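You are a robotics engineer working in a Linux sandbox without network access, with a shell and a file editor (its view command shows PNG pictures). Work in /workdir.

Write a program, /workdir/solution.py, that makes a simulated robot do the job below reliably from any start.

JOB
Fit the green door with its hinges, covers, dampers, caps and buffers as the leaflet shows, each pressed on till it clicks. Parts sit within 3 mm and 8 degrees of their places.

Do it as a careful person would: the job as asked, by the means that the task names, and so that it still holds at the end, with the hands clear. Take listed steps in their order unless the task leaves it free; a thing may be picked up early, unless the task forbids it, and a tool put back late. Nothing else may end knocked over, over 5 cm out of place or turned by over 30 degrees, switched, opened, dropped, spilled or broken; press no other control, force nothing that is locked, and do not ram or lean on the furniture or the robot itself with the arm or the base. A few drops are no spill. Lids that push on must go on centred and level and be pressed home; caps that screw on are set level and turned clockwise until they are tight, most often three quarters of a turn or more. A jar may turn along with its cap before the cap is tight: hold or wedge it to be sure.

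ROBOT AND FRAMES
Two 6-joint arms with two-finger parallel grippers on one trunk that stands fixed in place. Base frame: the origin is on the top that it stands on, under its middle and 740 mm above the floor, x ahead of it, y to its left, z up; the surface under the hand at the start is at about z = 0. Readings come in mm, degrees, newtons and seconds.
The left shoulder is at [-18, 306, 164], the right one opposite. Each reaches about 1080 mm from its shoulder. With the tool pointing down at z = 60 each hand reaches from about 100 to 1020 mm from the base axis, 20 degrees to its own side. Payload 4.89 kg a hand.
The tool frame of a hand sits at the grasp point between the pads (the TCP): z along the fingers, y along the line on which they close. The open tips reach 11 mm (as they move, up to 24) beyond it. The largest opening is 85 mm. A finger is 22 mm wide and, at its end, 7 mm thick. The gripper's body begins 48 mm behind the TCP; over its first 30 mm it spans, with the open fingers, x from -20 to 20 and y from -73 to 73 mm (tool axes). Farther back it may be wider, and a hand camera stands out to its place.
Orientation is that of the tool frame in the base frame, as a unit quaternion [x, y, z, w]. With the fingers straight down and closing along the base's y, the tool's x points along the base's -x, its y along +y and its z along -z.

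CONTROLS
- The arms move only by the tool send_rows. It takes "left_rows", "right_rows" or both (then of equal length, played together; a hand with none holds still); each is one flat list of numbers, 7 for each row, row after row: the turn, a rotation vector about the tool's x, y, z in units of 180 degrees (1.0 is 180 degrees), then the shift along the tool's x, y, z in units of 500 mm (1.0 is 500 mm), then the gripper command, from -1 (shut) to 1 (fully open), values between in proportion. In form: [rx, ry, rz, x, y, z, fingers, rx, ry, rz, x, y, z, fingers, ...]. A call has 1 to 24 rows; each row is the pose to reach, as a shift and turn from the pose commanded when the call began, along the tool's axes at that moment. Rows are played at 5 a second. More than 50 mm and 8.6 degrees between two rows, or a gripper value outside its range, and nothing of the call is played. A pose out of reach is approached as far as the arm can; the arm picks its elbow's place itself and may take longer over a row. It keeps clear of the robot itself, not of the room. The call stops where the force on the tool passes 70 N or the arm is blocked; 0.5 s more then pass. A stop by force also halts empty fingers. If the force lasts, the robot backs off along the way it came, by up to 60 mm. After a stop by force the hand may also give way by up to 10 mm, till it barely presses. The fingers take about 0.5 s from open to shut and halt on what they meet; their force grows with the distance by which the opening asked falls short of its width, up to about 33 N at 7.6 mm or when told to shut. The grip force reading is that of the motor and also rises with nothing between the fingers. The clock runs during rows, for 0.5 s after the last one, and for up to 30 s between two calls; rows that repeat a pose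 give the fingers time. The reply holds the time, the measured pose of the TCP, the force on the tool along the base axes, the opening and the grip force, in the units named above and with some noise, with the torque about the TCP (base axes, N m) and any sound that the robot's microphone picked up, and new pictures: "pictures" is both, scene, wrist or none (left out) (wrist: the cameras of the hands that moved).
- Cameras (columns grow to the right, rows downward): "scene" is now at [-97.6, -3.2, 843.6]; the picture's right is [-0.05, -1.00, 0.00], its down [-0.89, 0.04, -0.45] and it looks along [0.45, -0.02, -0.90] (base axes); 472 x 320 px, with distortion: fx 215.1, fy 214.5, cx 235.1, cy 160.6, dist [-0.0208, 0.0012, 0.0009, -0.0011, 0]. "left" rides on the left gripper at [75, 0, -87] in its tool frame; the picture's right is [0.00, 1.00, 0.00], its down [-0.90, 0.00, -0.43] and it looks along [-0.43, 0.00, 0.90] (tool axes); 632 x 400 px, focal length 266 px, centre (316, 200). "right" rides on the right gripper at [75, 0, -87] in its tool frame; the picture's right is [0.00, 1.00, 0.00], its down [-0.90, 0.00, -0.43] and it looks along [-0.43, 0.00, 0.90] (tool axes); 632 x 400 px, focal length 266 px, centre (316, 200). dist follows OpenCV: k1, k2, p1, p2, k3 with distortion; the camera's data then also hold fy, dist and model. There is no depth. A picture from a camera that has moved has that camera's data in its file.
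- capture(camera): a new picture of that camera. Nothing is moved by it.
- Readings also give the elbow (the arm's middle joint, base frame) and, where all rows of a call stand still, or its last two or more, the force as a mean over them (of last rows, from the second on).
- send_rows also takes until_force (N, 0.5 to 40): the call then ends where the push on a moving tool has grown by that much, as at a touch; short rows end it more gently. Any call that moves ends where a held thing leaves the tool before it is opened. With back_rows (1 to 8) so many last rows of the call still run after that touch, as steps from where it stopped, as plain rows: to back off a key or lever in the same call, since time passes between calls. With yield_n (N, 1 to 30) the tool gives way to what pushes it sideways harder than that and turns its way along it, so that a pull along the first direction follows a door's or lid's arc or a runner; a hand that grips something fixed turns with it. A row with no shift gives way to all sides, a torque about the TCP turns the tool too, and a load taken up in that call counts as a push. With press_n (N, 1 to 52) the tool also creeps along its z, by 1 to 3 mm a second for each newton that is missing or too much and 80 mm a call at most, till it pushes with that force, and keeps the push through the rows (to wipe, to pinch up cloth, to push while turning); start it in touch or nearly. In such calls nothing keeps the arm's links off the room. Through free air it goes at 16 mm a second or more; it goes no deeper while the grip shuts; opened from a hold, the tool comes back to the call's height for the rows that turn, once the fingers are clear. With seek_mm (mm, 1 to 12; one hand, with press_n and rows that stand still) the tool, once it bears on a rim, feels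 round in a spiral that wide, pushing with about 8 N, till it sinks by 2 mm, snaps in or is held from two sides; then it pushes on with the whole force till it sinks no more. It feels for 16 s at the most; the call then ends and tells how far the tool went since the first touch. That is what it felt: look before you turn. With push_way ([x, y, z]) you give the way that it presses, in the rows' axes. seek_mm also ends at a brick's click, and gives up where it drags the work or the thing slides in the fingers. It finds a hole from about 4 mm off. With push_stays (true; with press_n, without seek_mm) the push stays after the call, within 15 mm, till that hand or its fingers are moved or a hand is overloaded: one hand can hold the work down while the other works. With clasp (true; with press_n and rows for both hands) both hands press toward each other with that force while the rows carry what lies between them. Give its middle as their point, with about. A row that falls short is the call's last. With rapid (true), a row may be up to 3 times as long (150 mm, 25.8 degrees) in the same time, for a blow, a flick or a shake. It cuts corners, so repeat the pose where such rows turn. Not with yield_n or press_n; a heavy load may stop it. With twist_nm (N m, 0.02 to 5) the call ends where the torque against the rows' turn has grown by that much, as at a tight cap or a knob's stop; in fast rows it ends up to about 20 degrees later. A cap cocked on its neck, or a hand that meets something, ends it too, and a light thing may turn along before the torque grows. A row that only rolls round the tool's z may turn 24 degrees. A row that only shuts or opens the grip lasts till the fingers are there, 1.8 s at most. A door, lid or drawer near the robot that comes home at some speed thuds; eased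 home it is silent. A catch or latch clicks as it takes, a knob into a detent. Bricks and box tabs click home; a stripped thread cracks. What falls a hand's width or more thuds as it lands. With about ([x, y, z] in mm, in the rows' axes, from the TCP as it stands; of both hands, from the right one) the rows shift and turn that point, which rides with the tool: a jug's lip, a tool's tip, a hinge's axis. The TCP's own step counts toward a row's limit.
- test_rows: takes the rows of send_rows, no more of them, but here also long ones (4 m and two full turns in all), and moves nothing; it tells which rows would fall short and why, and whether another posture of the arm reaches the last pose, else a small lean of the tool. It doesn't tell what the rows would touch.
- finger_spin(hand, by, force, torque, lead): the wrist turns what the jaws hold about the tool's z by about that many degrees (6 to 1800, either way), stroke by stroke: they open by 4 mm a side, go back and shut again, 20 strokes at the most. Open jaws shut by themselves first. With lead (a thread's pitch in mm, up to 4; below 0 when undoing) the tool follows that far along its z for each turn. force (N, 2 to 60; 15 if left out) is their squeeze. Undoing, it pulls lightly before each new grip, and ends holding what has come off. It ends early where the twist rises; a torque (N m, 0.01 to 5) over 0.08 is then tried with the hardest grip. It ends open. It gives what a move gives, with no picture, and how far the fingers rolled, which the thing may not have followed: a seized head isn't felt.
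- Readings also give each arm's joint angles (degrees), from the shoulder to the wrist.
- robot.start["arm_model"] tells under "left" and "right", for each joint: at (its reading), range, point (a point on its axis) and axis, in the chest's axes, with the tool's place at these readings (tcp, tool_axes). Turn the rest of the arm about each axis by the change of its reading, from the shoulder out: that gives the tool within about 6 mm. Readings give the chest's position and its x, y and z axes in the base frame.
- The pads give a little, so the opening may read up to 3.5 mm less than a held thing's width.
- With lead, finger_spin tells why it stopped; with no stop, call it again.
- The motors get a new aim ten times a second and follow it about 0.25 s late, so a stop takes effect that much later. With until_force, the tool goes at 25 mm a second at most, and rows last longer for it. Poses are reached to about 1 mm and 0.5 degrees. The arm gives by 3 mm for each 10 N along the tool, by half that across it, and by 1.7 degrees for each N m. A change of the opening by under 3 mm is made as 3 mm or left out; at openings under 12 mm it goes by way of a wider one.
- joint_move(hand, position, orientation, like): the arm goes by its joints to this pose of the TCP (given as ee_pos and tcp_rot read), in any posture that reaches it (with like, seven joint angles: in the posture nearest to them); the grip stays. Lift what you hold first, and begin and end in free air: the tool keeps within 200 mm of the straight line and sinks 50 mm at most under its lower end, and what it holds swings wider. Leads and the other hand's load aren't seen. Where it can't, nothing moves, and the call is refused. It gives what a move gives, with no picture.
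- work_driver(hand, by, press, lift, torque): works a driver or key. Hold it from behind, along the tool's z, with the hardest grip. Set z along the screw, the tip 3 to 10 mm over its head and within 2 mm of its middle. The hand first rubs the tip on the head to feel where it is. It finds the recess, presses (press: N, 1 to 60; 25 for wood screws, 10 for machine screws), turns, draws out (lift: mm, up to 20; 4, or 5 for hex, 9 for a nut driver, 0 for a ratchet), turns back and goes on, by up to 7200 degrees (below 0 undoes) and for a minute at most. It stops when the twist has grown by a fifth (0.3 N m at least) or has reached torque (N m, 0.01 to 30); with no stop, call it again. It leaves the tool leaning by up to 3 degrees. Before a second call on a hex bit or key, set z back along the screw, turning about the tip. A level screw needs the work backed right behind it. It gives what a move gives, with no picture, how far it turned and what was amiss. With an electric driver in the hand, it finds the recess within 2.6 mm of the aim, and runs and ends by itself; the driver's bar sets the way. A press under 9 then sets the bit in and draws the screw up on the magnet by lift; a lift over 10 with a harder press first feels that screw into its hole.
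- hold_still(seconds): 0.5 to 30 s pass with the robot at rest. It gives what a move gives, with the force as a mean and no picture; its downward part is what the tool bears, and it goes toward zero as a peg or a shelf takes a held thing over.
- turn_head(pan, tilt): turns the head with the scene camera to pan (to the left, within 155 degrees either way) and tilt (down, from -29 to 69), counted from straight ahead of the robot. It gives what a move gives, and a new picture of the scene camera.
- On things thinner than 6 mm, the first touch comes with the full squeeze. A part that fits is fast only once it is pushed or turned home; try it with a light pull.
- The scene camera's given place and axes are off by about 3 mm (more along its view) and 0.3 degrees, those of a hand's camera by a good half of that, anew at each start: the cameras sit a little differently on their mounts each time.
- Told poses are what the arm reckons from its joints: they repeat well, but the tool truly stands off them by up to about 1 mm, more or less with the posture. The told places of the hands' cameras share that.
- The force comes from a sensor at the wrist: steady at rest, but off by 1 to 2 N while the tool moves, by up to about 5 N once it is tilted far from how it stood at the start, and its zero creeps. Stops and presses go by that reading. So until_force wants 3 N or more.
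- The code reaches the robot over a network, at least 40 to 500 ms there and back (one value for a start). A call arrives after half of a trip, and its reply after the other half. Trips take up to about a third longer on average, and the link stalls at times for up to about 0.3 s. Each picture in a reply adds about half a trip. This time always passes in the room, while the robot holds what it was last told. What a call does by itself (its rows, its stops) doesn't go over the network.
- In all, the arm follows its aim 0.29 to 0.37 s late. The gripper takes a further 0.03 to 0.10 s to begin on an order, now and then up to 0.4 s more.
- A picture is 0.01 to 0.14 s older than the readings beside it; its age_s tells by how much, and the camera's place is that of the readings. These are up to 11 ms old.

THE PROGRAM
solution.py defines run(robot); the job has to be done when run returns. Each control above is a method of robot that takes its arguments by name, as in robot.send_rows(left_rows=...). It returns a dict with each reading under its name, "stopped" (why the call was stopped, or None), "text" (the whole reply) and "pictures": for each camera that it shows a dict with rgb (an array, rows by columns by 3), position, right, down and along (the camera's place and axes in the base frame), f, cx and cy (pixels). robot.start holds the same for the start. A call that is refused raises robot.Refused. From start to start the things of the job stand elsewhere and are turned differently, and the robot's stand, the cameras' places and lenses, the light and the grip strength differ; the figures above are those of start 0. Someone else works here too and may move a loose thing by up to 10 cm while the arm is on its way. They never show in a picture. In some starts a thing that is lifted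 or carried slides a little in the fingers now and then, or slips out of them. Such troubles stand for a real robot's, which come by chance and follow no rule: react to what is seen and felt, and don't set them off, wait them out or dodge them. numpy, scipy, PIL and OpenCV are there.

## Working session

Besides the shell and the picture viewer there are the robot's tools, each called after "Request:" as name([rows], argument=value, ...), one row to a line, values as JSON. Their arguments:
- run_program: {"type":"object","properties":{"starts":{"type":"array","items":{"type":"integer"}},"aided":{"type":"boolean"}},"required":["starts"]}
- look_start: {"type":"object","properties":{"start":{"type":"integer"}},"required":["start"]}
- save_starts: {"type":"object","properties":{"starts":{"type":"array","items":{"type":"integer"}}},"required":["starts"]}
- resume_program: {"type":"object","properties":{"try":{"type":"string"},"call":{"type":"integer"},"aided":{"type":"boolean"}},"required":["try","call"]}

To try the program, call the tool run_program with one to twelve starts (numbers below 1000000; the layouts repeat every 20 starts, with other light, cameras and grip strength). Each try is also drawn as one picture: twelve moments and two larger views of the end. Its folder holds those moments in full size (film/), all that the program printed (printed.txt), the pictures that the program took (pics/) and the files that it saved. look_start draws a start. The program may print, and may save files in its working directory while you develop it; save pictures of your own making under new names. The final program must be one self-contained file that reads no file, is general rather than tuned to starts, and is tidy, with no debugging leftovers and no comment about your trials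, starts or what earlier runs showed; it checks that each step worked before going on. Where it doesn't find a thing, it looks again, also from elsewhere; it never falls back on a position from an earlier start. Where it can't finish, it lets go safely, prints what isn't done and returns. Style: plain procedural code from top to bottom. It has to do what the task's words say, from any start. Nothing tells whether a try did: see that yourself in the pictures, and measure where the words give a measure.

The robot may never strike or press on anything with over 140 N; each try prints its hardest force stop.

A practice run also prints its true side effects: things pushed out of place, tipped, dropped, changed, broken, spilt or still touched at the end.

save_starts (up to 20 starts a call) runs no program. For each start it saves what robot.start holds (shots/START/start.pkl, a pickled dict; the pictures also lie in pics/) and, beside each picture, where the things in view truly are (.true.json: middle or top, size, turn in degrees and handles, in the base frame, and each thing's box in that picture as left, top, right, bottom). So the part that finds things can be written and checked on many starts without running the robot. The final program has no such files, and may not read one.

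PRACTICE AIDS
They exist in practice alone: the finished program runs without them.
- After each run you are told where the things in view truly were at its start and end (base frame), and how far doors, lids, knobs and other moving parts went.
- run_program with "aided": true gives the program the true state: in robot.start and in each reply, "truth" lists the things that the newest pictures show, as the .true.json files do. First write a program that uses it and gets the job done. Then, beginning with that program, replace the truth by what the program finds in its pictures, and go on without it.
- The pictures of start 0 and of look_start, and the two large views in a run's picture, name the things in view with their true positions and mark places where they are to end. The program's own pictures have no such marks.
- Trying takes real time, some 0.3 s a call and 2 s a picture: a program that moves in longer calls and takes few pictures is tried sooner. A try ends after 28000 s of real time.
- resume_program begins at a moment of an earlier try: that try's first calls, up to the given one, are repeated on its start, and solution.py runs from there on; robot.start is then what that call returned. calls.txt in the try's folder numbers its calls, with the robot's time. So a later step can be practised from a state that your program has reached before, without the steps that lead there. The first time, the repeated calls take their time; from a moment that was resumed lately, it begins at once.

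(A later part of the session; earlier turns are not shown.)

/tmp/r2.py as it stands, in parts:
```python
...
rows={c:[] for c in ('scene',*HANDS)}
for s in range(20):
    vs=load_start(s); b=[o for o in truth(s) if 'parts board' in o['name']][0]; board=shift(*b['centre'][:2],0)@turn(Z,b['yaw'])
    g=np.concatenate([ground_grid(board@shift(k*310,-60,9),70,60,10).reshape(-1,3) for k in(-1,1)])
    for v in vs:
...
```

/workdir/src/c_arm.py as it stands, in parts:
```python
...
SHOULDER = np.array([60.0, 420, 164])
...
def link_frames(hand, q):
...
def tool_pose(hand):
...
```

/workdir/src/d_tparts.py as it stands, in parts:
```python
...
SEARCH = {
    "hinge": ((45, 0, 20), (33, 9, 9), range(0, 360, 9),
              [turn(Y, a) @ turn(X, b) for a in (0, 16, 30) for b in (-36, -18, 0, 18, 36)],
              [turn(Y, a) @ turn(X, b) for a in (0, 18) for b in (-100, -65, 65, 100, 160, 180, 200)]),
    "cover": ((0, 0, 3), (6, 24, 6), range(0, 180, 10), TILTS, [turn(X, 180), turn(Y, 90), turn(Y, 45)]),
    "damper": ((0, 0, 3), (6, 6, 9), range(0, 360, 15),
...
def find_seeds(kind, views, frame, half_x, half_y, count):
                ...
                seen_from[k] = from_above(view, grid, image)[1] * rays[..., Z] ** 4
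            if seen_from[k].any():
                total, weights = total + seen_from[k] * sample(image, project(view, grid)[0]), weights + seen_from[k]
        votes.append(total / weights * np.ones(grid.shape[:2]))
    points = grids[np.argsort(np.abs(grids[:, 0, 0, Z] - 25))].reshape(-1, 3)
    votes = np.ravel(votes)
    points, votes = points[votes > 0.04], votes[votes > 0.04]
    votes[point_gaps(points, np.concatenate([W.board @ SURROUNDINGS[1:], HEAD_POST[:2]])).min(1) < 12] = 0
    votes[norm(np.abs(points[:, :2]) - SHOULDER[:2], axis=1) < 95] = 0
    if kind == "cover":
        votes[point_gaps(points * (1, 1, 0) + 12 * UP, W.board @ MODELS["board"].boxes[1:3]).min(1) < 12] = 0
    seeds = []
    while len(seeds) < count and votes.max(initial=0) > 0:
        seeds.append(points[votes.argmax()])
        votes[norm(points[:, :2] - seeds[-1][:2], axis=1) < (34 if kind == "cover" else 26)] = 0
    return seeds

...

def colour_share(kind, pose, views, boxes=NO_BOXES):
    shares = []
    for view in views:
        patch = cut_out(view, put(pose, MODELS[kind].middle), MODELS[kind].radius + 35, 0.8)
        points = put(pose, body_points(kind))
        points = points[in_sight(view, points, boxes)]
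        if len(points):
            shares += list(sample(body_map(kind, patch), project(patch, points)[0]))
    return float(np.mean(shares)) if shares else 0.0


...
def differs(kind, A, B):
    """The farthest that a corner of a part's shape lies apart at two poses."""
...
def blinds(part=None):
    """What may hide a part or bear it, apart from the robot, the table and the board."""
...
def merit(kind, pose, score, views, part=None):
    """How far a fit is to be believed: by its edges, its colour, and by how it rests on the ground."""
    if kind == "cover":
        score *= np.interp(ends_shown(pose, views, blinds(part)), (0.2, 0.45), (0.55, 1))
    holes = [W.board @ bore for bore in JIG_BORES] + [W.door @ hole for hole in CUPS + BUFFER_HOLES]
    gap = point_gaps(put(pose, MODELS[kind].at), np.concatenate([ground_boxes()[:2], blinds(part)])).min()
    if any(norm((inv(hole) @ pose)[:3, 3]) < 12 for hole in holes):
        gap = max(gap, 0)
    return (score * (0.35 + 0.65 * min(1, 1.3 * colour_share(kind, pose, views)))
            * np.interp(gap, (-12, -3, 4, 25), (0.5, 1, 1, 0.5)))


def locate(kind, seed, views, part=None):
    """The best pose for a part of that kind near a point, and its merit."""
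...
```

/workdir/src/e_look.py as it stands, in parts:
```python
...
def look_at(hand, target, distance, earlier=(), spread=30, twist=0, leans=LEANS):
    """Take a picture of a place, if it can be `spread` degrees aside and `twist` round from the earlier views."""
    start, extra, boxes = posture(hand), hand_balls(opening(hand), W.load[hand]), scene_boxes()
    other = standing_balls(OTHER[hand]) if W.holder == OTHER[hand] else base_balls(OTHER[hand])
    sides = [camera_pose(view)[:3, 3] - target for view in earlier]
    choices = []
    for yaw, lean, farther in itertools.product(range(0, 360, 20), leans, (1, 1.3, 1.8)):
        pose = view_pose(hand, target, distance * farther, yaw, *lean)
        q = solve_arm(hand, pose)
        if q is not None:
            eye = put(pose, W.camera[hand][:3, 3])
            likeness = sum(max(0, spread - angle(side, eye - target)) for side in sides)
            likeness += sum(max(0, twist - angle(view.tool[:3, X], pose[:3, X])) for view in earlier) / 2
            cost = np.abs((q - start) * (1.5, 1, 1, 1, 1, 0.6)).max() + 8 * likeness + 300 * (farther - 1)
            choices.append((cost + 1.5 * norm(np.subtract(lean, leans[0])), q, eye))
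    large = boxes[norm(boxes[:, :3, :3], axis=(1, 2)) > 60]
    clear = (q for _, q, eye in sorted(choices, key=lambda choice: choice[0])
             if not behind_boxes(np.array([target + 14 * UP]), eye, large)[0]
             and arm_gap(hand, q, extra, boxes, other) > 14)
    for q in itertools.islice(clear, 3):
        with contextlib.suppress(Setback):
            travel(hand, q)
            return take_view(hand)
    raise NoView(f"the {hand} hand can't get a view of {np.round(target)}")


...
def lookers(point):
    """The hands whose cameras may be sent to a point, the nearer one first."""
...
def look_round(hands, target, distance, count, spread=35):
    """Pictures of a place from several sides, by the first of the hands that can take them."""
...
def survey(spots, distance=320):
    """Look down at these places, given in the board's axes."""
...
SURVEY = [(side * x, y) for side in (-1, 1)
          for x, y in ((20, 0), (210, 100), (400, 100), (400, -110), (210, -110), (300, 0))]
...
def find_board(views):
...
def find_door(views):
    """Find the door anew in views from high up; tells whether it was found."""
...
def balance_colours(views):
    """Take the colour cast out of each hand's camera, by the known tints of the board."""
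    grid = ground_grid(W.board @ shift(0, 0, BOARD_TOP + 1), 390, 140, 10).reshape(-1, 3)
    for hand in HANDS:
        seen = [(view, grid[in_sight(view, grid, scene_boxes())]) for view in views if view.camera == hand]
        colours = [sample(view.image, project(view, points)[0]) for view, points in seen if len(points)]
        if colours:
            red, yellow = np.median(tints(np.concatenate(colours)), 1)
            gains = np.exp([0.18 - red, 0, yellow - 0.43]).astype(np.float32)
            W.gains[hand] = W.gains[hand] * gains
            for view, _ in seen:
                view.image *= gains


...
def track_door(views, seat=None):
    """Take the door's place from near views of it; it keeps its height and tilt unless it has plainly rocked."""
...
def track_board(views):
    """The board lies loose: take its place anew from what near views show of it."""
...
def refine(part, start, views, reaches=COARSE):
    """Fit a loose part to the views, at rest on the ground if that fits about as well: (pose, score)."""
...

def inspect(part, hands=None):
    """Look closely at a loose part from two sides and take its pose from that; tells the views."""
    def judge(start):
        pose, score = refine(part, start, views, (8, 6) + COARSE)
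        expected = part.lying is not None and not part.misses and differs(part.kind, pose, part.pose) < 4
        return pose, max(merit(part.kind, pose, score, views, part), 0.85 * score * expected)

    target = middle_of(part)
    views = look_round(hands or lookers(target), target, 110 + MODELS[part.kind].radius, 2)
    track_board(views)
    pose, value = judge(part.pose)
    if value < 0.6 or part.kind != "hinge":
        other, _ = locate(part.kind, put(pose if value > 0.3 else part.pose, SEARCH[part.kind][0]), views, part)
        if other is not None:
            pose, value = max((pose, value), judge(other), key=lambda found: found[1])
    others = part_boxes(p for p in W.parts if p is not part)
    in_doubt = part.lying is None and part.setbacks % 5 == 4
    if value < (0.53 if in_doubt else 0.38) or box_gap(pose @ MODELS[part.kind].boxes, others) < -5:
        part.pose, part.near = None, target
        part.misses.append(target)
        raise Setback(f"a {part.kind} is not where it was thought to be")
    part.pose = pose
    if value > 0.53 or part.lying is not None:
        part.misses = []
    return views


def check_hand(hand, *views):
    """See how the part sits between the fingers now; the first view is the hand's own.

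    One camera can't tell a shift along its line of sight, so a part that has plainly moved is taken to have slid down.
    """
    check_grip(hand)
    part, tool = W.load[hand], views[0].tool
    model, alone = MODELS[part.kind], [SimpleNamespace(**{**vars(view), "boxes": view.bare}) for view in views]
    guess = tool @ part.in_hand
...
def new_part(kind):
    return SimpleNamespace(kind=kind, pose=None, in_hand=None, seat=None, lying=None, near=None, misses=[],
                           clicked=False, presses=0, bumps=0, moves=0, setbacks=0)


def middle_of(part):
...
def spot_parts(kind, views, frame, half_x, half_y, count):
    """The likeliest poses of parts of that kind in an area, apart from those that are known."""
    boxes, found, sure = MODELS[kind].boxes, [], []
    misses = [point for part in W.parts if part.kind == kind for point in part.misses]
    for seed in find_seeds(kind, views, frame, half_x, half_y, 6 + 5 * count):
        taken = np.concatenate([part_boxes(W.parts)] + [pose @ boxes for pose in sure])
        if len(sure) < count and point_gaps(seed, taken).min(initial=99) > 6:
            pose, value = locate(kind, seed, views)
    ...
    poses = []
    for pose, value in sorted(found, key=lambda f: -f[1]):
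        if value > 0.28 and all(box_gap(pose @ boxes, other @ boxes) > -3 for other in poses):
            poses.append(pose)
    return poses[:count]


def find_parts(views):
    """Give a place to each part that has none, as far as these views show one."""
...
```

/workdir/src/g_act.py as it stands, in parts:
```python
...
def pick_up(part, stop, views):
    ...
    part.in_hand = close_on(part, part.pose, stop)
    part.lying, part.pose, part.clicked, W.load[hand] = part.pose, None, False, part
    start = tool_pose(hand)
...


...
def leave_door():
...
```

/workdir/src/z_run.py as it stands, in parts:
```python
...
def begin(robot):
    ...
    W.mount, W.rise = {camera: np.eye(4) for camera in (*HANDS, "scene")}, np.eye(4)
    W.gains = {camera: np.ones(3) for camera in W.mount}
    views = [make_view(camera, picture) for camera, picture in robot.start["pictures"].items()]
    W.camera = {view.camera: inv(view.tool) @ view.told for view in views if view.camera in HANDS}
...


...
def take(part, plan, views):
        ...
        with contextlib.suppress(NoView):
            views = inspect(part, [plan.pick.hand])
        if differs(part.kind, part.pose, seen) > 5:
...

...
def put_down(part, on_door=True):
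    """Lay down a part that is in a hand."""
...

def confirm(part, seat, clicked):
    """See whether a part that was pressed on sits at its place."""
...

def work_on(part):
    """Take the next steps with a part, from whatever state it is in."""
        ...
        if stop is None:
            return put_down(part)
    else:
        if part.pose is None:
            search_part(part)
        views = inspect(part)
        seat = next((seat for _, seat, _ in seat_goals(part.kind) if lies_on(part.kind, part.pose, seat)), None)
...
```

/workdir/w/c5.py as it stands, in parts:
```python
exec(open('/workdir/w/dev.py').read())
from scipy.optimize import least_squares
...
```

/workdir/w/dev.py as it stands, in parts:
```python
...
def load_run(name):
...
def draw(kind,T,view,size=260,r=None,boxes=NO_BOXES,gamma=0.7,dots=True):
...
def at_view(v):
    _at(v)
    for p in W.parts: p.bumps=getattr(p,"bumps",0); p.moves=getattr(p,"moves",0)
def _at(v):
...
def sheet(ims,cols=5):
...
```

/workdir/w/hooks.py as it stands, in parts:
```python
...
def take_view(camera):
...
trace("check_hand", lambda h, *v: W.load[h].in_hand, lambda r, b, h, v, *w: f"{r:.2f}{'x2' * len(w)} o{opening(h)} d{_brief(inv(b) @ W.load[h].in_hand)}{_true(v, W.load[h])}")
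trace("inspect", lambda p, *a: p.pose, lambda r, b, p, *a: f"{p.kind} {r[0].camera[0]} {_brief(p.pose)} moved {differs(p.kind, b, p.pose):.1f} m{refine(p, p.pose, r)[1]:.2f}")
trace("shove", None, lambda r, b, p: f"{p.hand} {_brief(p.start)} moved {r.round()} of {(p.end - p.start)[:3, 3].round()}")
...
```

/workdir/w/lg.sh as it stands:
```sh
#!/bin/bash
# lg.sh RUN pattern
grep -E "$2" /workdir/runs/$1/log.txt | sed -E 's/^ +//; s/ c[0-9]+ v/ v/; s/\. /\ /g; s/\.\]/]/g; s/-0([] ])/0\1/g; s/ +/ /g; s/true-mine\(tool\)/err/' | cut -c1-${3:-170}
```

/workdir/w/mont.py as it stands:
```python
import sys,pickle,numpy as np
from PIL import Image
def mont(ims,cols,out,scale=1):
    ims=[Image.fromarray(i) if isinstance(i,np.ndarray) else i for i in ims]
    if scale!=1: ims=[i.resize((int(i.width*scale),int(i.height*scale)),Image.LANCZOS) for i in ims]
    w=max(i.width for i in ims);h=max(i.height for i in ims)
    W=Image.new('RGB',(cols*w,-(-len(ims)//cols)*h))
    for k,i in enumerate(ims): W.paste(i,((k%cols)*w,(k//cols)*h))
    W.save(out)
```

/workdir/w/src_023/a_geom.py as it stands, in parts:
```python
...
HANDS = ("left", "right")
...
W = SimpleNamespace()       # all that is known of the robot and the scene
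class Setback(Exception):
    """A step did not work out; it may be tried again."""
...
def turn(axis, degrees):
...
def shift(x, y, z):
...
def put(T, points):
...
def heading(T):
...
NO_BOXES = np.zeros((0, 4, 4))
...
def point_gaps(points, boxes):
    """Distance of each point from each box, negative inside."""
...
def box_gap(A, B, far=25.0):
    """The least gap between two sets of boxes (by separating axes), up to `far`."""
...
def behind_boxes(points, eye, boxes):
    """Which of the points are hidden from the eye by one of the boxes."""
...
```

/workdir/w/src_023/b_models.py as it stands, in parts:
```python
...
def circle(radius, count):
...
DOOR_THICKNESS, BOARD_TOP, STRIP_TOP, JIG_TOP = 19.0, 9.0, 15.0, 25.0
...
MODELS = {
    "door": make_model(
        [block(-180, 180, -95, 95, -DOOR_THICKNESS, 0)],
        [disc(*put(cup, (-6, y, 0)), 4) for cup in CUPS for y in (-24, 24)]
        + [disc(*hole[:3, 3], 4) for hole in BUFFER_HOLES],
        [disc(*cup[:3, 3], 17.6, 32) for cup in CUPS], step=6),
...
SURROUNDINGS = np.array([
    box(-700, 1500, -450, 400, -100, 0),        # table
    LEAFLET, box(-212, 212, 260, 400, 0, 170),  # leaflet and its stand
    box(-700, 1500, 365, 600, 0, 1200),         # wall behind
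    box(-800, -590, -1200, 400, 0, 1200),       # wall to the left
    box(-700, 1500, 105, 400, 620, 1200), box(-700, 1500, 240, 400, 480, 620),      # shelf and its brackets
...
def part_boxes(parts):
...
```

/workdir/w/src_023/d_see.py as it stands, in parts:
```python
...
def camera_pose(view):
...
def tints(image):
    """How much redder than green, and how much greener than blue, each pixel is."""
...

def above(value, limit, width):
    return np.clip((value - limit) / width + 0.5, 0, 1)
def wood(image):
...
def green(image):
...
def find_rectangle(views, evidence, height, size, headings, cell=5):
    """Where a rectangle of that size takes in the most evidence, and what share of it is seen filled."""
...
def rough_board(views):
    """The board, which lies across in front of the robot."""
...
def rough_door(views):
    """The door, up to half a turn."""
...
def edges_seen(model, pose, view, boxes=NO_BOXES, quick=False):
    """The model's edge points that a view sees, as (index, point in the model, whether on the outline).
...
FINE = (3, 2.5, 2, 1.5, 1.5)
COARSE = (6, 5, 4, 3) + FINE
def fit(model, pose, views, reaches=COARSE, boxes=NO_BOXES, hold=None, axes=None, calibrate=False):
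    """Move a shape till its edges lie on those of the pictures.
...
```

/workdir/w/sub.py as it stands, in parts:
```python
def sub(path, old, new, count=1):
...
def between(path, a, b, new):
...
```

```bash
cd /workdir; cat runs/024_start57/pics/000_scene.json | tr -d ' \n' | cut -c1-500; echo; python3 - <<'P'
import re
s=open('/tmp/r2.py').read()
a=s.index("for s in range(20):"); b=s.index("    g=np.concatenate")
s=s[:a]+'''def start_views(name):
    st=pickle.load(open(f'/workdir/shots/{int(name.split("start")[1])%20}/start.pkl','rb'))
    for c in st['pictures']:
        j=json.load(open(f'/workdir/runs/{name}/pics/000_{c}.json')); st['pictures'][c].update({k:j[k] for k in j if k in st['pictures'][c]})
        st['pictures'][c]['rgb']=cv2.imread(f'/workdir/runs/{name}/pics/000_{c}.png')[...,::-1]
    return begin(SimpleNamespace(start=st))
NAMES=[n for n in sorted(os.listdir('runs')) if n[:3] in('021','022','023','024') and os.path.exists(f'runs/{n}/dev.pkl')]
if not os.path.exists('/tmp/boards.pkl'): pickle.dump({n:pickle.load(open(f'runs/{n}/dev.pkl','rb'))['state']['board'] for n in NAMES},open('/tmp/boards.pkl','wb'))
BOARDS=pickle.load(open('/tmp/boards.pkl','rb'))
for name in NAMES:
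    vs=start_views(name); board=BOARDS[name]
'''+s[b:]
open('/tmp/r2.py','w').write(s)
P
python3 /tmp/r2.py 2>&1 | grep -v Warn
```

```text
{"position":[-97.0,-0.4,844.1],"right":[-0.0063,-1.0,0.0],"down":[-0.8914,0.0056,-0.4531],"along":[0.4531,-0.0029,-0.8915],"f":223.5,"cx":235.1,"cy":160.6,"fy":222.9,"dist":[-0.0208,0.0012,0.0009,-0.0011,0],"model":"radial","age_s":0.045}

  R=np.array(R); print(c,'grey',R[:,:3].mean(0),R[:,:3].std(0),'wood',np.nanstd(R[:,3:5],0),'wood-grey',np.nanmean(R[:,3:5]-R[:,:2],0),np.nanstd(R[:,3:5]-R[:,:2],0),'fing-grey',np.nanmean(R[:,5:]-R[:,:2],0),np.nanstd(R[:,5:]-R[:,:2],0))
  var = nanvar(a, axis=axis, dtype=dtype, out=out, ddof=ddof,
scene grey [0.02 0.12 0.77] [0.03 0.03 0.02] wood [0.04 0.04] wood-grey [0.15 0.3 ] [0.01 0.02] fing-grey [nan nan] [nan nan]
left grey [0.04 0.12 0.7 ] [0.04 0.04 0.11] wood [0.05 0.05] wood-grey [0.15 0.31] [0.01 0.01] fing-grey [0.   0.02] [0.06 0.09]
right grey [0.03 0.11 0.77] [0.04 0.03 0.07] wood [0.03 0.03] wood-grey [0.16 0.33] [0.01 0.01] fing-grey [0.04 0.07] [0.07 0.13]
```

```bash
cd /workdir; cat > /tmp/e5.py <<'P'
exec(open('/workdir/w/sub.py').read())
sub('src/d_see.py','''def above(value, limit, width):''','''def white_balance(rgb):
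    """The gains that take the colour cast out of a camera, by the greys that fill most of its picture."""
    found = np.reshape(tints(cv2.GaussianBlur(rgb.astype(np.float32), (0, 0), 1.5)), (2, -1)).T
    usual = grey = np.array([0.03, 0.115])
    for radius in 0.25, 0.18, 0.12, 0.1:
        grey = np.median(found[norm(found - grey, axis=1) < radius], 0)
    return np.exp([usual[0] - grey[0], 0, grey[1] - usual[1]])


def above(value, limit, width):''')
sub('src/z_run.py','''    W.gains = {camera: np.ones(3) for camera in W.mount}
''','''    W.gains = {camera: white_balance(picture["rgb"]) for camera, picture in robot.start["pictures"].items()}
''')
sub('src/e_look.py','"""Take the colour cast out of each hand\'s camera, by the known tints of the board."""','"""Take what is left of the colour cast out of each hand\'s camera, by the known tints of the board."""')
P
python3 /tmp/e5.py; for s in 65 85; do w/lg.sh 024_start$s "." 175 | sed -n '/== cap/,$p' | grep -v "neither\|== cap .* setbacks \([5-9]\|[1-9][0-9]\)\|check_hand" | tail -27; echo; done
```

```text
== cap c425 t746 setbacks 1
[746 v86] plan_leave None
[746 v86] plan_leave l w22/34 t2 at [ 2 -1 20] room 0 e0
[764 v87] come_down l short 1.0
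== cap c436 t767 setbacks 1
[773 v89] inspect cap l [325.9 109.2 42.3][1.5 -2.4 -1.1] moved 1.8 m0.66
[773 v89] plan_carry cap to seat c20 l w22/42 t17 at [ 1 0 22] room 0 e4 -> l w22/34 t13 at [ 1 0 22] room 0 e8 [139 199] cpu 1
[789 v90] come_down l short -0.3
[791 v90] close_on o22.4 f[1 0 1]
[801 v91] track_door 0.70 d[0 -0.4 0][0 0 0]
[812 v91] come_down r short 5.7
[814 v91] hold_door (([-120.3, -60.3, -6.3]), ([-3., -3., 16]))
[816 v93] track_door 0.73 d[-1.4 1 7.2][0 -1.9 -1.2]
[816 v93] plan_leave l w22/34 t15 at [ 1 -1 22] room 0 e0
[822 v93] come_down l short 4.1
[826 v93] press 2.1->0.9 f[-4 3 11] clicks 1
[838 v96] inspect cap l [137.7 198.9 44.3][8 -2.7 178.6] moved 31.4 m0.67
[838 v96] track_door 0.56 d[0.8 0.9 -0.4][0.1 1.3 -2.5]
Setback: the cap does not sit at its place.
== cap c480 t838 setbacks 2
[866 v102] search_door [292.5 104.8 35][98.1 1.6 -2.5]
Setback: a cap is not where it was thought to be.
== cap c499 t874 setbacks 3
[919 v119] search_part [552.4 168.1 8.8][-108.1 -9.3 -15.8]
== cap c530 t919 setbacks 4
Not fitted: cap, buffer, buffer.
dev: sim 928.6 real 1832 cpu 82 views 120

Setback: the cap has slipped from the fingers.
== cap c388 t698 setbacks 2
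[716 v89] search_part [243.9 131.4 38.3][100.8 0.5 -2.2]
[723 v91] inspect cap l [244.3 131.6 38.2][100.8 1.2 -1.6] moved 0.7 m0.73
[723 v91] plan_carry cap to seat c20 l w22/42 t14 at [-6 0 23] room 0 e3 -> l w22/34 t13 at [-6 0 23] room 0 e8 [140 202] cpu 1
[740 v92] come_down l short 0.6
[741 v92] close_on o22.9 f[ 0 0 -2]
[754 v93] track_door 0.65 d[-0.2 0 0][-0.1 0 0]
[754 v93] plan_leave l w22/34 t14 at [-8 0 22] room 8 e0 lift 1
[763 v93] come_down r short 7.2
[765 v93] hold_door (([-119.8, -60.2, -4.9]), ([-4., -3., 16]))
[768 v95] track_door 0.67 d[-1.5 0.9 6.6][-0.3 -1.5 -1.2]
[768 v95] plan_leave l w22/34 t16 at [-8 0 22] room 9 e0
[777 v95] come_down l short 3.8
[781 v95] press 1.8->0.5 f[-5 2 11] clicks 1
[798 v98] inspect cap l [139.8 202.3 44.6][7.4 -2.3 179.2] moved 31.1 m0.72
[798 v98] track_door 0.57 d[1.3 0.1 0.1][0.3 1.4 -2.4]
Setback: the cap does not sit at its place.
== cap c441 t798 setbacks 3
[826 v104] search_door [292.7 105.9 35][97.3 1.2 -2.4]
Setback: a cap is not where it was thought to be.
== cap c459 t833 setbacks 4
[890 v122] search_part [128.6 210.4 29.8][7 -4.2 0.9]
Setback: a cap is not where it was thought to be.
[962 v140] search_part [601 -9.4 9.9][40.1 80.1 -14.3]
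Not fitted: cap, buffer, buffer.
dev: sim 972.4 real 1842 cpu 88 views 141
```

```bash
cd /workdir; sed -n '/^SURROUNDINGS/,/^SEATS/p' src/b_models.py; grep -n "HEAD_POST *=" -A4 src/b_models.py; sed -n '/^def free_seats/,$p' src/b_models.py; w/lg.sh 024_start76 "." 175 | sed -n '/== buffer/,$p' | grep -v "neither\|== buffer .* setbacks \([1-9][0-9]\)\|check_hand" | tail -32; grep -a take_stock runs/024_start76/log.txt | cut -c1-400
```

```text
SURROUNDINGS = np.array([
    box(-700, 1500, -450, 400, -100, 0),        # table
    LEAFLET, box(-212, 212, 260, 400, 0, 170),  # leaflet and its stand
    box(-700, 1500, 365, 600, 0, 1200),         # wall behind
    box(-800, -590, -1200, 400, 0, 1200),       # wall to the left
    box(-700, 1500, 105, 400, 620, 1200), box(-700, 1500, 240, 400, 480, 620),      # shelf and its brackets
    box(545, 1500, -340, 400, 0, 60), box(680, 1500, -340, 400, 0, 170),            # the next bench
    box(620, 1500, 85, 400, 0, 130), box(620, 1500, 150, 400, 0, 275),              # and its leaflet
])
HEAD_POST = np.array([box(-50, 50, -50, 50, 0, 70), box(-110, 80, -30, 30, 65, 110),
                      shift(-2, 0, 100) @ turn(Y, -9) @ box(-26, 26, -26, 26, 0, 700),
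                      box(-220, -40, -90, 90, 740, 950)])

# The board with the wide bores of its jigs left open.
BOARD_BOXES = np.array(
    [*MODELS["board"].boxes[:3]]
    + [box(s * x0, s * x1, y0, y1, BOARD_TOP, z) for s in (-1, 1) for x0, x1, y0, y1, z in (
        (215, 240, 25, 95, JIG_TOP), (276, 385, 25, 95, JIG_TOP), (240, 276, 25, 36.6, JIG_TOP),
        (240, 276, 72.6, 95, JIG_TOP), (240, 276, 36, 73, JIG_TOP - 13))]
    + [bore @ turn(Z, a) @ box(17.8, 26, -8, 8, -13, 0) for bore in JIG_BORES for a in range(0, 360, 30) if a % 90])

# Where each kind of part belongs on the door.
SEATS = {
127:HEAD_POST = np.array([box(-50, 50, -50, 50, 0, 70), box(-110, 80, -30, 30, 65, 110),
128-                      shift(-2, 0, 100) @ turn(Y, -9) @ box(-26, 26, -26, 26, 0, 700),
129-                      box(-220, -40, -90, 90, 740, 950)])
130-
131-# The board with the wide bores of its jigs left open.
def free_seats(kind):
    taken = [p.seat[:3, 3] for p in W.parts if p.kind == kind and p.seat is not None]
    return [seat for seat in SEATS[kind] if all(norm(seat[:3, 3] - point) > 20 for point in taken)]


def bore_round(pose):
    """The middle of the jig's bore that a small part at this pose has sunk into, or None."""
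    bores = (W.board @ np.array(JIG_BORES))[:, :3, 3]
    return next((bore for bore in bores if norm(pose[:3, 3] - bore + 6 * UP) < 12 and pose[Z, 3] < bore[Z]), None)


def fixed_boxes():
    return np.concatenate([W.board @ SURROUNDINGS, HEAD_POST, W.board @ BOARD_BOXES])


def part_boxes(parts):
    return np.concatenate([NO_BOXES] + [p.pose @ MODELS[p.kind].boxes for p in parts if p.pose is not None])


def scene_boxes(without=None):
    """Boxes round all that stands on or by the table, but for the part named."""
    door = NO_BOXES if W.door is None else W.door @ MODELS["door"].boxes
    return np.concatenate([fixed_boxes(), door, part_boxes(p for p in W.parts if p is not without)])
[1080 v106] come_down r short 12.1
[1082 v106] hold_door (([ 20.3, -20 , -0.2]), ([-0., -3., 18]))
[1084 v108] track_door 0.60 d[0 0 0][0 0 0]
[1093 v108] come_down l short 0.0
[1106 v109] come_down l short 2.4
[1111 v109] press 0.4->-1.1 f[-2 2 13] clicks 1
[1118 v110] confirm buffer DONE clicked True
== buffer c588 t1118 setbacks 0
[1126 v112] inspect buffer l [301.5 377.8 15.8][168.4 90 180] moved 5.9 m0.60
[1126 v112] plan_carry buffer to seat c70 l w8/28 t15 at [-22 0 -10] room 0 e4 -> r w14/26 t2 at [ 4 0 25] room 0 e12 lift 3 [495 128] HANDOVER cpu 8
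[1144 v113] come_down l short -0.0
Setback: the fingers did not shut rightly on the buffer.
== buffer c602 t1150 setbacks 1
Setback: a buffer is not where it was thought to be.
== buffer c606 t1154 setbacks 2
[1169 v119] search_part [287.4 283.7 16.3][116.5 88.5 111.1]
[1182 v121] inspect buffer l [286.1 283.1 15.8][6.8 90 0] moved 1.7 m0.48
[1182 v121] plan_carry buffer to seat NONE cpu 8
[1182 v121] plan_carry buffer ASIDE c23 r w18/38 t0 at [-21 7 0] room 0 e10 -> r w18/30 t2 at [-21 7 0] room 0 e6 [330 188] cpu 1
[1182 v121] plan_carry buffer to seat NONE cpu 8
Setback: a buffer is not where it was thought to be.
== buffer c625 t1208 setbacks 4
[1224 v127] search_part [287.3 283.9 16.2][115.1 74.2 111.8]
Setback: a buffer is not where it was thought to be.
== buffer c638 t1229 setbacks 5
[1263 v141] search_part [287.1 283.8 16.9][-162.3 84.4 -165]
Setback: a buffer is not where it was thought to be.
== buffer c667 t1273 setbacks 6
Setback: a buffer can't be found.
[1391 v185] search_part [582.8 241.5 20.8][-179.2 40.4 -4.1]
Not fitted: buffer.
dev: sim 1399.6 real 2681 cpu 186 views 186
  [70 c42 v19] take_stock hin[ 254. -253.   22.] hin[530. 478.  16.] cov[ 294. -158.   13.] cov[239. 454.  11.] dam[ 493. -199.   20.] dam[223. 333.  19.] cap[212. -98.  11.] cap[365. 500.  11.] buf[504.   2.  17.] buf[298. 374.  16.] gains [1. 1. 1.] [1.01 1.   1.01]
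```

```bash
cd /workdir; grep -n "^LEAFLET" -A1 src/b_models.py; cat > /tmp/r3.py <<'P'
exec(open('/workdir/w/dev.py').read())
views,log=load_run('024_start76')
T=shift(287.3,283.8,16)@turn(Z,6.8)@turn(Y,90); ims=[]
for n in (120,121,122,123,128,129,142,143):
    v=views[n]; at_view(v); p=[p for p in W.parts if p.kind=='buffer' and p.seat is None][0]
    ims.append(draw('buffer',T,v,230,r=45,boxes=blinds(p)))
    if n%2:
        vs=views[n-1:n+1]; P,sc=refine(p,T,vs,(8,6)+COARSE); o,val=locate('buffer',put(T,(0,0,3)),vs,p)
        print(n,v.camera,camera_pose(views[n-1])[:3,3].round(),camera_pose(v)[:3,3].round(),'from true',P[:3,3].round(),round(sc,2),round(merit('buffer',P,sc,vs,p),2),'colour',round(colour_share('buffer',P,vs),2),'locate',o is not None and o[:3,3].round(),round(val,2),[len(edges_seen(MODELS['buffer'],T,x,blinds(p))[0]) for x in vs])
sheet(ims,4)
P
python3 /tmp/r3.py
```

```text
117:LEAFLET = shift(0, 163, 0) @ turn(X, -28.7) @ box(-212, 212, 0, 10, 0, 305)
118-SURROUNDINGS = np.array([
121 left [304. 373. 145.] [250. 223. 115.] from true [286. 283.  16.] 0.46 0.4 colour 0.61 locate [287. 286.  20.] 0.39 [99, 45]
123 right [340. 240. 119.] [275. 215. 117.] from true [287. 284.  16.] 0.58 0.33 colour 0.25 locate [295. 286.  15.] 0.27 [46, 33]
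129 left [320. 221. 115.] [250. 224. 114.] from true [288. 283.  16.] 0.44 0.21 colour 0.15 locate [288. 285.  15.] 0.27 [33, 45]
143 left [320. 222. 115.] [249. 223. 116.] from true [288. 283.  16.] 0.39 0.19 colour 0.15 locate [287. 283.  17.] 0.25 [34, 46]
```

View /tmp/o.png

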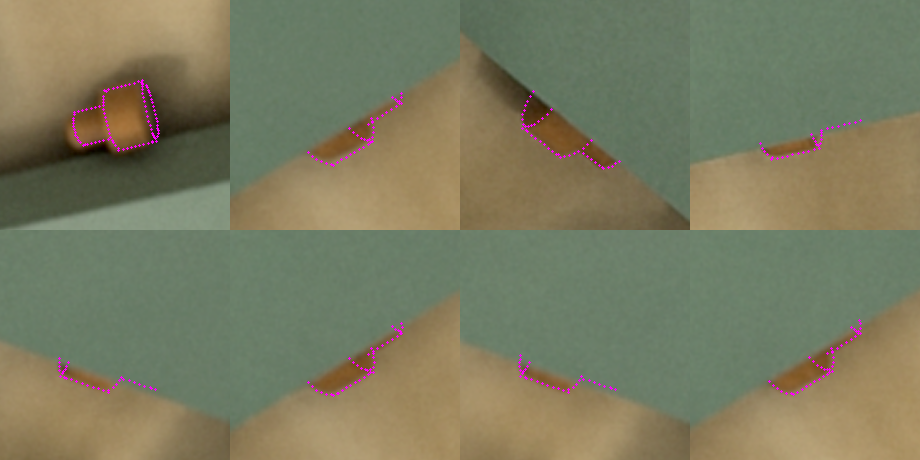

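```bash
cd /workdir; cat > /tmp/e6.py <<'P'
exec(open('/workdir/w/sub.py').read())
# views that are not blocked
sub('src/e_look.py','''    choices = []
    for yaw, lean, farther in''','''    large = boxes[(norm(boxes[:, :3, :3], axis=(1, 2)) > 60) & (point_gaps(target, boxes) > 1)]
    ring, choices = target + np.c_[circle(7, 8), np.zeros(8)], []
    for yaw, lean, farther in''')
sub('src/e_look.py','''            choices.append((cost + 1.5 * norm(np.subtract(lean, leans[0])), q, eye))
    large = boxes[norm(boxes[:, :3, :3], axis=(1, 2)) > 60]
''','''            cost += 1.5 * norm(np.subtract(lean, leans[0])) + 600 * behind_boxes(ring, eye, large).mean()
            choices.append((cost, q, eye))
''')
between('src/e_look.py','def inspect(part, hands=None):','def check_hand(','''def near_views(part, hands=None):
    target = middle_of(part)
    return look_round(hands or lookers(target), target, 110 + MODELS[part.kind].radius, 2)


def identify(part, views):
    """Take a loose part's pose from near views of it; if they don't show it, it is lost."""
    def judge(start):
        pose, score = refine(part, start, views, (8, 6) + COARSE)
        expected = part.lying is not None and not part.misses and differs(part.kind, pose, part.pose) < 4
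        has_room = box_gap(pose @ MODELS[part.kind].boxes, part_boxes(p for p in W.parts if p is not part)) > -5
        return pose, has_room * max(merit(part.kind, pose, score, views, part), 0.85 * score * expected)

    track_board(views)
    pose, value = judge(part.pose)
    if value < 0.6 or part.kind != "hinge":
        other, _ = locate(part.kind, put(pose if value > 0.3 else part.pose, SEARCH[part.kind][0]), views, part)
        if other is not None:
            pose, value = max((pose, value), judge(other), key=lambda found: found[1])
    in_doubt = part.lying is None and part.setbacks % 5 == 4
    if value < (0.53 if in_doubt else 0.38):
        part.pose, part.near = None, middle_of(part)
        part.misses.append(part.near)
        raise Setback(f"a {part.kind} is not where it was thought to be")
    part.pose = pose
    if value > 0.53 or part.lying is not None:
        part.misses = []
    return views


def inspect(part):
    """Look closely at a loose part and take its pose from that; tells the views."""
    views = []
    with contextlib.suppress(NoView):
        views = near_views(part)
    return identify(part, views)


''')
sub('src/e_look.py','clicked=False, presses','clicked_at=None, presses')
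sub('src/e_look.py','''        if value > 0.28 and all(box_gap(pose''','''        if all(box_gap(pose''')
sub('src/e_look.py','for pose, value in sorted(found','for pose, _ in sorted(found')
sub('src/e_look.py','''    if part.pose is None:
        find_parts(survey(SURVEY))
''','''    if part.pose is None and len(part.misses) < 5:
        find_parts(survey(SURVEY))
''')
sub('src/d_tparts.py','''    votes[norm(np.abs(points[:, :2]) - SHOULDER''','''    votes[behind_boxes(points, put(W.board, (0, 0, 400)), W.board @ SURROUNDINGS[1:])] = 0
    votes[norm(np.abs(points[:, :2]) - SHOULDER''')
sub('src/d_tparts.py','def colour_share(kind, pose, views, boxes=NO_BOXES):','def colour_share(kind, pose, views, boxes):')
sub('src/d_tparts.py','1.3 * colour_share(kind, pose, views)))','1.3 * colour_share(kind, pose, views, blinds(part))))')
sub('src/g_act.py','part.lying, part.pose, part.clicked, W.load[hand] = part.pose, None, False, part','part.lying, part.pose, part.clicked_at, W.load[hand] = part.pose, None, None, part')
sub('src/z_run.py','views = inspect(part, [plan.pick.hand])','views = identify(part, near_views(part, [plan.pick.hand]))')
between('src/z_run.py','def confirm(part, seat, clicked):','def work_on(','''def seen_at(part, seat, views):
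    pose, score = fit(MODELS[part.kind], W.door @ seat, views, FINE, blinds(part), (W.door @ seat, 5))
    return score > 0.3 and differs(part.kind, pose, W.door @ seat) < 2.5


def confirm(part, seat, clicked):
    """See whether a part that was pressed on sits at its place. The door may have rocked meanwhile."""
    part.pose = W.door @ seat
    if clicked:
        part.clicked_at = seat
    hand = min(HANDS, key=lambda hand: norm(tool_pose(hand)[:3, 3] - middle_of(part)) + 200 * (hand == W.holder))
    leave_door()
    clicked = part.clicked_at is not None
    if not (clicked and seen_at(part, seat, [take_view(hand)])):
        views = near_views(part)
        track_door(views)
        part.pose = W.door @ seat
        if not (clicked and seen_at(part, seat, views)):
            W.door_known, middle = False, middle_of(part)
            identify(part, views)
            if norm(middle_of(part) - middle) > 5 or not clicked and differs(part.kind, part.pose, W.door @ seat) > 2:
                raise Setback(f"the {part.kind} does not sit at its place")
            W.door_known = True
        if not clicked and part.presses < 3:
            raise Setback(f"the {part.kind} has not clicked")
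    part.seat, part.pose = seat, W.door @ seat
    W.balked = {hand: [] for hand in HANDS}


''')
sub('src/z_run.py','''            return put_down(part)
    else:
''','''            return put_down(part)
    elif part.clicked_at is not None and part.setbacks % 2:
        return confirm(part, part.clicked_at, True)
    else:
''')
P
python3 /tmp/e6.py; grep -n "clicked\b" src/*.py | grep -v "^src/z_run" ; grep -n "def behind_boxes" -A14 src/a_geom.py; grep -n "def circle" -A3 src/a_geom.py; awk 'length>120' src/*.py; sed -i 's/trace("inspect", lambda p, \*a: p.pose/trace("identify", lambda p, *a: p.pose/' w/hooks.py; sed -i 's/p.moves=getattr(p,"moves",0)/p.moves=getattr(p,"moves",0); p.clicked_at=getattr(p,"clicked_at",None)/' w/dev.py; grep -n "resume\|DEV.first" w/*.py w/*.sh | grep -v hooks | head -5
```

```text
src/g_act.py:192:    """Set the part on its seat and, where the grip allows it, press it home. Tells whether it has clicked."""
src/g_act.py:241:    """Press a part that lies on its seat with the shut fingertips. Tells whether it has clicked."""
146:def behind_boxes(points, eye, boxes):
147-    """Which of the points are hidden from the eye by one of the boxes."""
148-    if not len(boxes) or not len(points):
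149-        return np.zeros(len(points), bool)
150-    middle = points.mean(0)
151-    line = eye + np.linspace(0, 1, 12)[:, None] * (middle - eye)
152-    slack = norm(points - middle, axis=1).max() + norm(middle - eye) / 20
153-    enter, leave = crossings(eye[None], points - eye, boxes[point_gaps(line, boxes).min(0) < slack])
154-    return (np.maximum(enter, 0) < np.minimum(leave, 1)).any(0)
```

```bash
cd /workdir; grep -n "def circle" -A3 src/*.py; ls w; cat > /tmp/r4.py <<'P'
exec(open('/workdir/w/dev.py').read())
exec(open('/tmp/r2.py').read().split("for name in NAMES:")[0].split("rows={")[1].split("\n",1)[1])
# 1: start pictures: board and door with the balance
bad=0
for name in NAMES:
    vs=start_views(name); b=rough_board(vs); d=rough_door(vs)
    sh=find_rectangle(vs, lambda image: 2 * wood(image) + 1.1 * green(image) - 1,BOARD_TOP, (800, 300), np.arange(-96, -83, 2))[1]
    print(name[-2:],round(sh,2),round(norm((b-BOARDS[name])[:2,3])),'door' if d is not None else 'NO',end=' | ')
print()
g=dict(start_views('024_start57') and W.gains); print(g)
views,log=load_run('024_start57')
for v in views[:12]: v.image*=g[v.camera].astype(np.float32)
W.door=None; find_board(views[:12]); print(find_door(views[:12]),W.door[:3,3],heading(W.door))
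P
python3 /tmp/r4.py
```

```text
src/b_models.py:16:def circle(radius, count):
src/b_models.py-17-    a = np.arange(count) * 2 * np.pi / count
src/b_models.py-18-    return radius * np.c_[np.cos(a), np.sin(a)]
src/b_models.py-19-
a.png
b.png
c3.py
c4.py
c5.npy
c5.py
c5f.npy
c6.py
c7.py
dev.py
f0.py
fake.py
fit0.py
hooks.py
k.py
kin.py
lg.sh
lib0.py
lib1.py
lib2.py
m1.py
m2.py
m3.py
m4.py
meas.py
mont.py
n1.py
n2.py
n3.py
o1
o2
scenes0.png
scenes1.png
src_023
state0.pkl
state1.pkl
state10.pkl
state12.pkl
state16.pkl
state17.pkl
state2.pkl
state3.pkl
state4.pkl
state8.pkl
sub.py
sum.py
t1.py
t10.py
t2.py
t3.py
t4.py
t5.py
t6.py
t7.py
t8.py
t9.py
tr.py
u1.py
u2.py
u3.py
u4.py
v1.py
v2.py
v3.py
v4.py
v5.py
v6.py
v7.py
v8.py
v9.py
x1.py
x2.py
x3.py
x4.py
x5.py
y1.py
y10.py
y11.py
y12.py
y13.py
y2.py
y3.py
y4.py
y5.py
y6.py
y7.py
y8.py
y9.py
24 0.43 0 door | 26 0.45 5 door | 28 0.52 7 door | 30 0.27 4 door | 27 0.56 1 door | 29 0.49 3 door | 31 0.45 5 door | 33 0.56 6 door | 34 0.4 3 door | 35 0.47 5 door | 37 0.55 10 door | 38 0.48 5 door | 39 0.47 4 door | 40 0.54 3 door | 41 0.41 7 door | 42 0.42 1 door | 43 0.45 2 door | 44 0.55 3 door | 45 0.47 6 door | 50 0.31 4 door | 52 0.48 2 door | 56 0.49 4 door | 57 0.57 2 door | 59 0.43 4 door | 61 0.43 4 door | 62 0.46 1 door | 64 0.43 6 door | 65 0.4 12 door | 66 0.4 2 door | 70 0.36 7 door | 71 0.43 7 door | 76 0.5 5 door | 79 0.46 8 door | 85 0.44 4 door | 
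{'scene': array([1.02, 1.  , 1.02]), 'right': array([1.01, 1.  , 1.02]), 'left': array([0.87, 1.  , 1.12])}
True [303.32  58.15  34.48] 173.43881639288915
```

```bash
cd /workdir; cat > /tmp/r5.py <<'P'
exec(open('/workdir/w/dev.py').read())
for name,n in (('024_start65',96),('024_start85',98)):
    views,log=load_run(name); at_view(views[n]); vs=views[n-1:n+1]
    p=min((p for p in W.parts if p.kind=='cap' and p.seat is None),key=lambda p:p.pose[0,3]); seat=inv(W.door)@p.pose
    print(seen_at(p,seat,[views[n-2]]),seen_at(p,seat,vs),round(track_door(vs),2),end=' '); p.pose=W.door@seat; print(seen_at(p,seat,vs)); m=middle_of(p); identify(p,vs); print(norm(middle_of(p)-m),differs('cap',p.pose,W.door@seat))
views,log=load_run('024_start76'); at_view(views[121]); p=[p for p in W.parts if p.kind=='buffer' and p.seat is None][0]
def travel(hand,q,width=None):
    T=link_frames(hand,q)[-1]; W.reading[hand+'_ee_pos']=T[:3,3]; W.reading[hand+'_tcp_rot']=Rotation.from_matrix(T[:3,:3]).as_quat(); W.reading[hand+'_joint angles']=np.insert(q,2,0)
def take_view(hand): return SimpleNamespace(camera=hand,tool=tool_pose(hand),told=tool_pose(hand)@W.camera[hand])
for h in HANDS:
    t=time.time(); print(h,[(camera_pose(v)[:3,3]-middle_of(p)).round() for v in near_views(p,[h])],time.time()-t)
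P
python3 /tmp/r5.py; cat w/fake.py | head -20
```

```text
False True 0.64 True
0.8253470544447473 0.8902560669297528
False False 0.66 True
0.6508950688911733 0.6798783476653242
left [array([-32., -24., 153.]), array([ 74.,  -3., 139.])] 0.15413498878479004
right [array([-37.,  -0., 155.]), array([ 75.,   1., 140.])] 0.2068471908569336
exec(open('/workdir/w/dev.py').read())
class Fake:
    """kinematic stand-in: rows are reached exactly; pictures are the start's."""
    def __init__(s,n):
        s.start=pickle.load(open(f'/workdir/shots/{n}/start.pkl','rb')); s.r={k:v for k,v in s.start.items() if k!='pictures'}; s.rows=0; s.calls=0
    def send_rows(s,**kw):
        s.calls+=1
        for h in HANDS:
            if h+'_rows' in kw:
                R=np.array(kw[h+'_rows']).reshape(-1,7); T0=tool_pose(h); last=np.eye(4); s.rows+=len(R)
                for r in R:
                    M=shift(*r[3:6]*500)@spin(r[:3]*180); d,a=apart(last,M); assert d<50 and a<8.6,(d,a); last=M
                T=T0@M; s.r[h+'_ee_pos']=list(T[:3,3]); s.r[h+'_tcp_rot']=list(Rotation.from_matrix(T[:3,:3]).as_quat())
                s.r[h+'_joint angles']=list(np.insert(solve_arm(h,T,False),2,0)); s.r[h+'_opening']=(R[-1,6]+1)*42.5
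                s.r['time_s']+=len(R)*.2+.8
        return dict(s.r)
    def capture(s,camera):
        p=dict(s.start['pictures'][camera]); C=tool_pose(camera)@W.camera[camera]
        p.update(position=C[:3,3],right=C[:3,0],down=C[:3,1],along=C[:3,2]); return {'pictures':{camera:p}}
if __name__=='__main__':
```

```bash
cd /workdir; grep -a SHORT runs/024_*/log.txt | cut -c1-190; w/lg.sh 024_start64 "." 160 | sed -n '/== cover/,/== damper/p' | grep -v "NONE" | tail -42 | head -36; echo; w/lg.sh 024_start70 "." 160 | grep -B11 -A4 "not seen to lie"
```

```text
runs/024_start62/log.txt:  <c93> SHORT left at [ -50.  -25.  152.   95.   96. -155.] gap 5 goal [ -50.  -24.  154.   97.   96. -155.] other [ 35.  -5. 110. 105.  90.  56.]
runs/024_start70/log.txt:  <c588> SHORT right at [ 70.  10. 102.  76. 124. 148.] gap 0 goal [ 35. -15.  60.  45.  90. 144.] other [54. 31. 81. 68. 98.  3.]
runs/024_start71/log.txt:  <c618> SHORT right at [ 51. -52.  94.  80.  59.  51.] gap 73 goal [100. -25. 120.  95.  90.  57.] other [ 10.  -5. 110. 105.  90.   4.]
== cover c215 t366 setbacks 0
[373 v52] inspect cover l [512.5 359.1 11.4][42.5 5.4 4.9] moved 3.4 m0.70
[373 v52] plan_carry cover to seat c35 l w23/43 t7 at [ 0 21 24] room 0 e1 -> l w23/35 t2 at [ 0 21 24] room 0 e11 [436 122] cpu 1
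[385 v53] come_down l short 0.7
[387 v53] close_on o23.2 f[0 0 0]
[394 v54] check_hand 0.60 o23.2 d[0.1 -0.1 0.1][0 0 0] err [ 1.9 0.9 -1.5]
[394 v54] track_door 0.82 d[-0.3 -0.7 0][0.1 0 0]
[401 v54] come_down r short 13.2
[403 v54] hold_door (([79.9, -0.4, 0.7]), ([-2., -9., 26]))
[406 v56] check_hand 0.61 o23.2 d[0.2 0 0][0 0 -0.1] err [ 1 0.1 -1.5]
[406 v56] track_door 0.74 d[0.1 -0.3 0][0 0 0]
[414 v56] come_down l short 4.9
<c242> None | time_s: 431.4 left_ee_pos: [455.7, 130.9, 60.9] left_tcp_rot: [0.997, 0.078, 0.01, -0.024] left_contact_force: [6.6, -9.8, 4.0] left_mean force: [
[431 v56] feel_in moved [-0.6 4.4 -0.5]
[441 v56] press 1.7->-2.1 f[ 3 -13 21] clicks 1
[460 v59] inspect cover l [436.3 127.8 32.3][99.1 7.6 1.4] moved 7.6 m0.70
[460 v59] track_door 0.54 d[-0.9 -2.4 0][1.1 0 0]
Setback: the cover does not sit at its place.
== cover c262 t460 setbacks 1
[494 v66] search_door [310.1 165.4 31.9][-167.3 0 -2.4]
[498 v68] inspect cover l [436.5 128.4 33.2][99.1 -1.6 0] moved 3.9 m0.79
[498 v68] plan_carry cover to seat c18 r w69/85 t2 at [0 0 15] room 0 e3 -> r w69/81 t2 at [0 0 15] room 0 e11 [436 128] cpu 0
[507 v70] inspect cover r [436.6 127.8 34.2][99.6 -2.4 1.9] moved 2.5 m0.68
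[519 v71] come_down r short 0.6
[521 v71] close_on o69.2 f[0 0 2]
<c297> heard pop
[531 v72] check_hand 0.36 o69.2 d[0.4 0 -4.9][0 0 0] err [ 0.8 -1.1 -3.2]
[531 v72] track_door 0.77 d[-2.6 5 0][-0.2 0 0]
[531 v72] plan_leave r w69/81 t2 at [-1 0 20] room 0 e0
[546 v72] come_down l short 11.7
[548 v72] hold_door (([ 39.7, -19.8, -0.6]), ([-12., 3., 50]))
[553 v74] check_hand 0.23 o69.2 d[2 -0.1 1.5][0 0.1 0] err [ 3 -0.1 -1.8]
[553 v74] track_door 0.76 d[0.2 -0.1 0][0.1 0 0]
[553 v74] plan_leave r w69/81 t2 at [-3 0 19] room 0 e0
[561 v74] come_down r short 4.5
[584 v74] press 2.5->-6.3 f[-4 -7 33] clicks 0

[204 v30] come_down r short 0.4
[206 v30] close_on o16.0 f[-1 0 0]
[214 v31] check_hand 0.64 o16.0 d[0.6 0.1 0.3][0 0.2 0] err [-0.3 -0.1 0.2]
[214 v31] track_door 0.64 d[0.7 0.7 0][-0.2 0 0]
[227 v31] come_down l short 12.0
[229 v31] hold_door (([-120.1, 20 , -0.4]), ([-3., 3., 16]))
[233 v33] check_hand 0.62 o16.0 d[0.2 -0.5 0][0 0.1 0] err [ 0.5 0.1 -0.3]
[233 v33] track_door 0.81 d[-0.2 -0.2 1.1][0.1 -0.8 -0.2]
[241 v33] come_down r short 11.4
<c122> None | time_s: 259.4 left_ee_pos: [366.8, -33.7, 54.3] left_tcp_rot: [-0.18, 0.984, -0.002, 0.004] left_contact_force: [-0.9, -0.8, 16.6] left_mean force
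[259 v33] feel_in moved [ 1.2 -4.9 -10 ]
Setback: the hinge is not seen to lie on its seat.
== hinge c129 t269 setbacks 1
[275 v36] inspect hinge r [128.9 -68.8 30][-94.8 2 0.1] moved 1.1 m0.69
[275 v36] plan_carry hinge to seat c6 r w16/36 t2 at [31 0 30] room 0 e1 -> r w16/28 t1 at [31 0 30] room 0 e5 [127 -65] cpu 0
[288 v37] come_down r short -0.5
```

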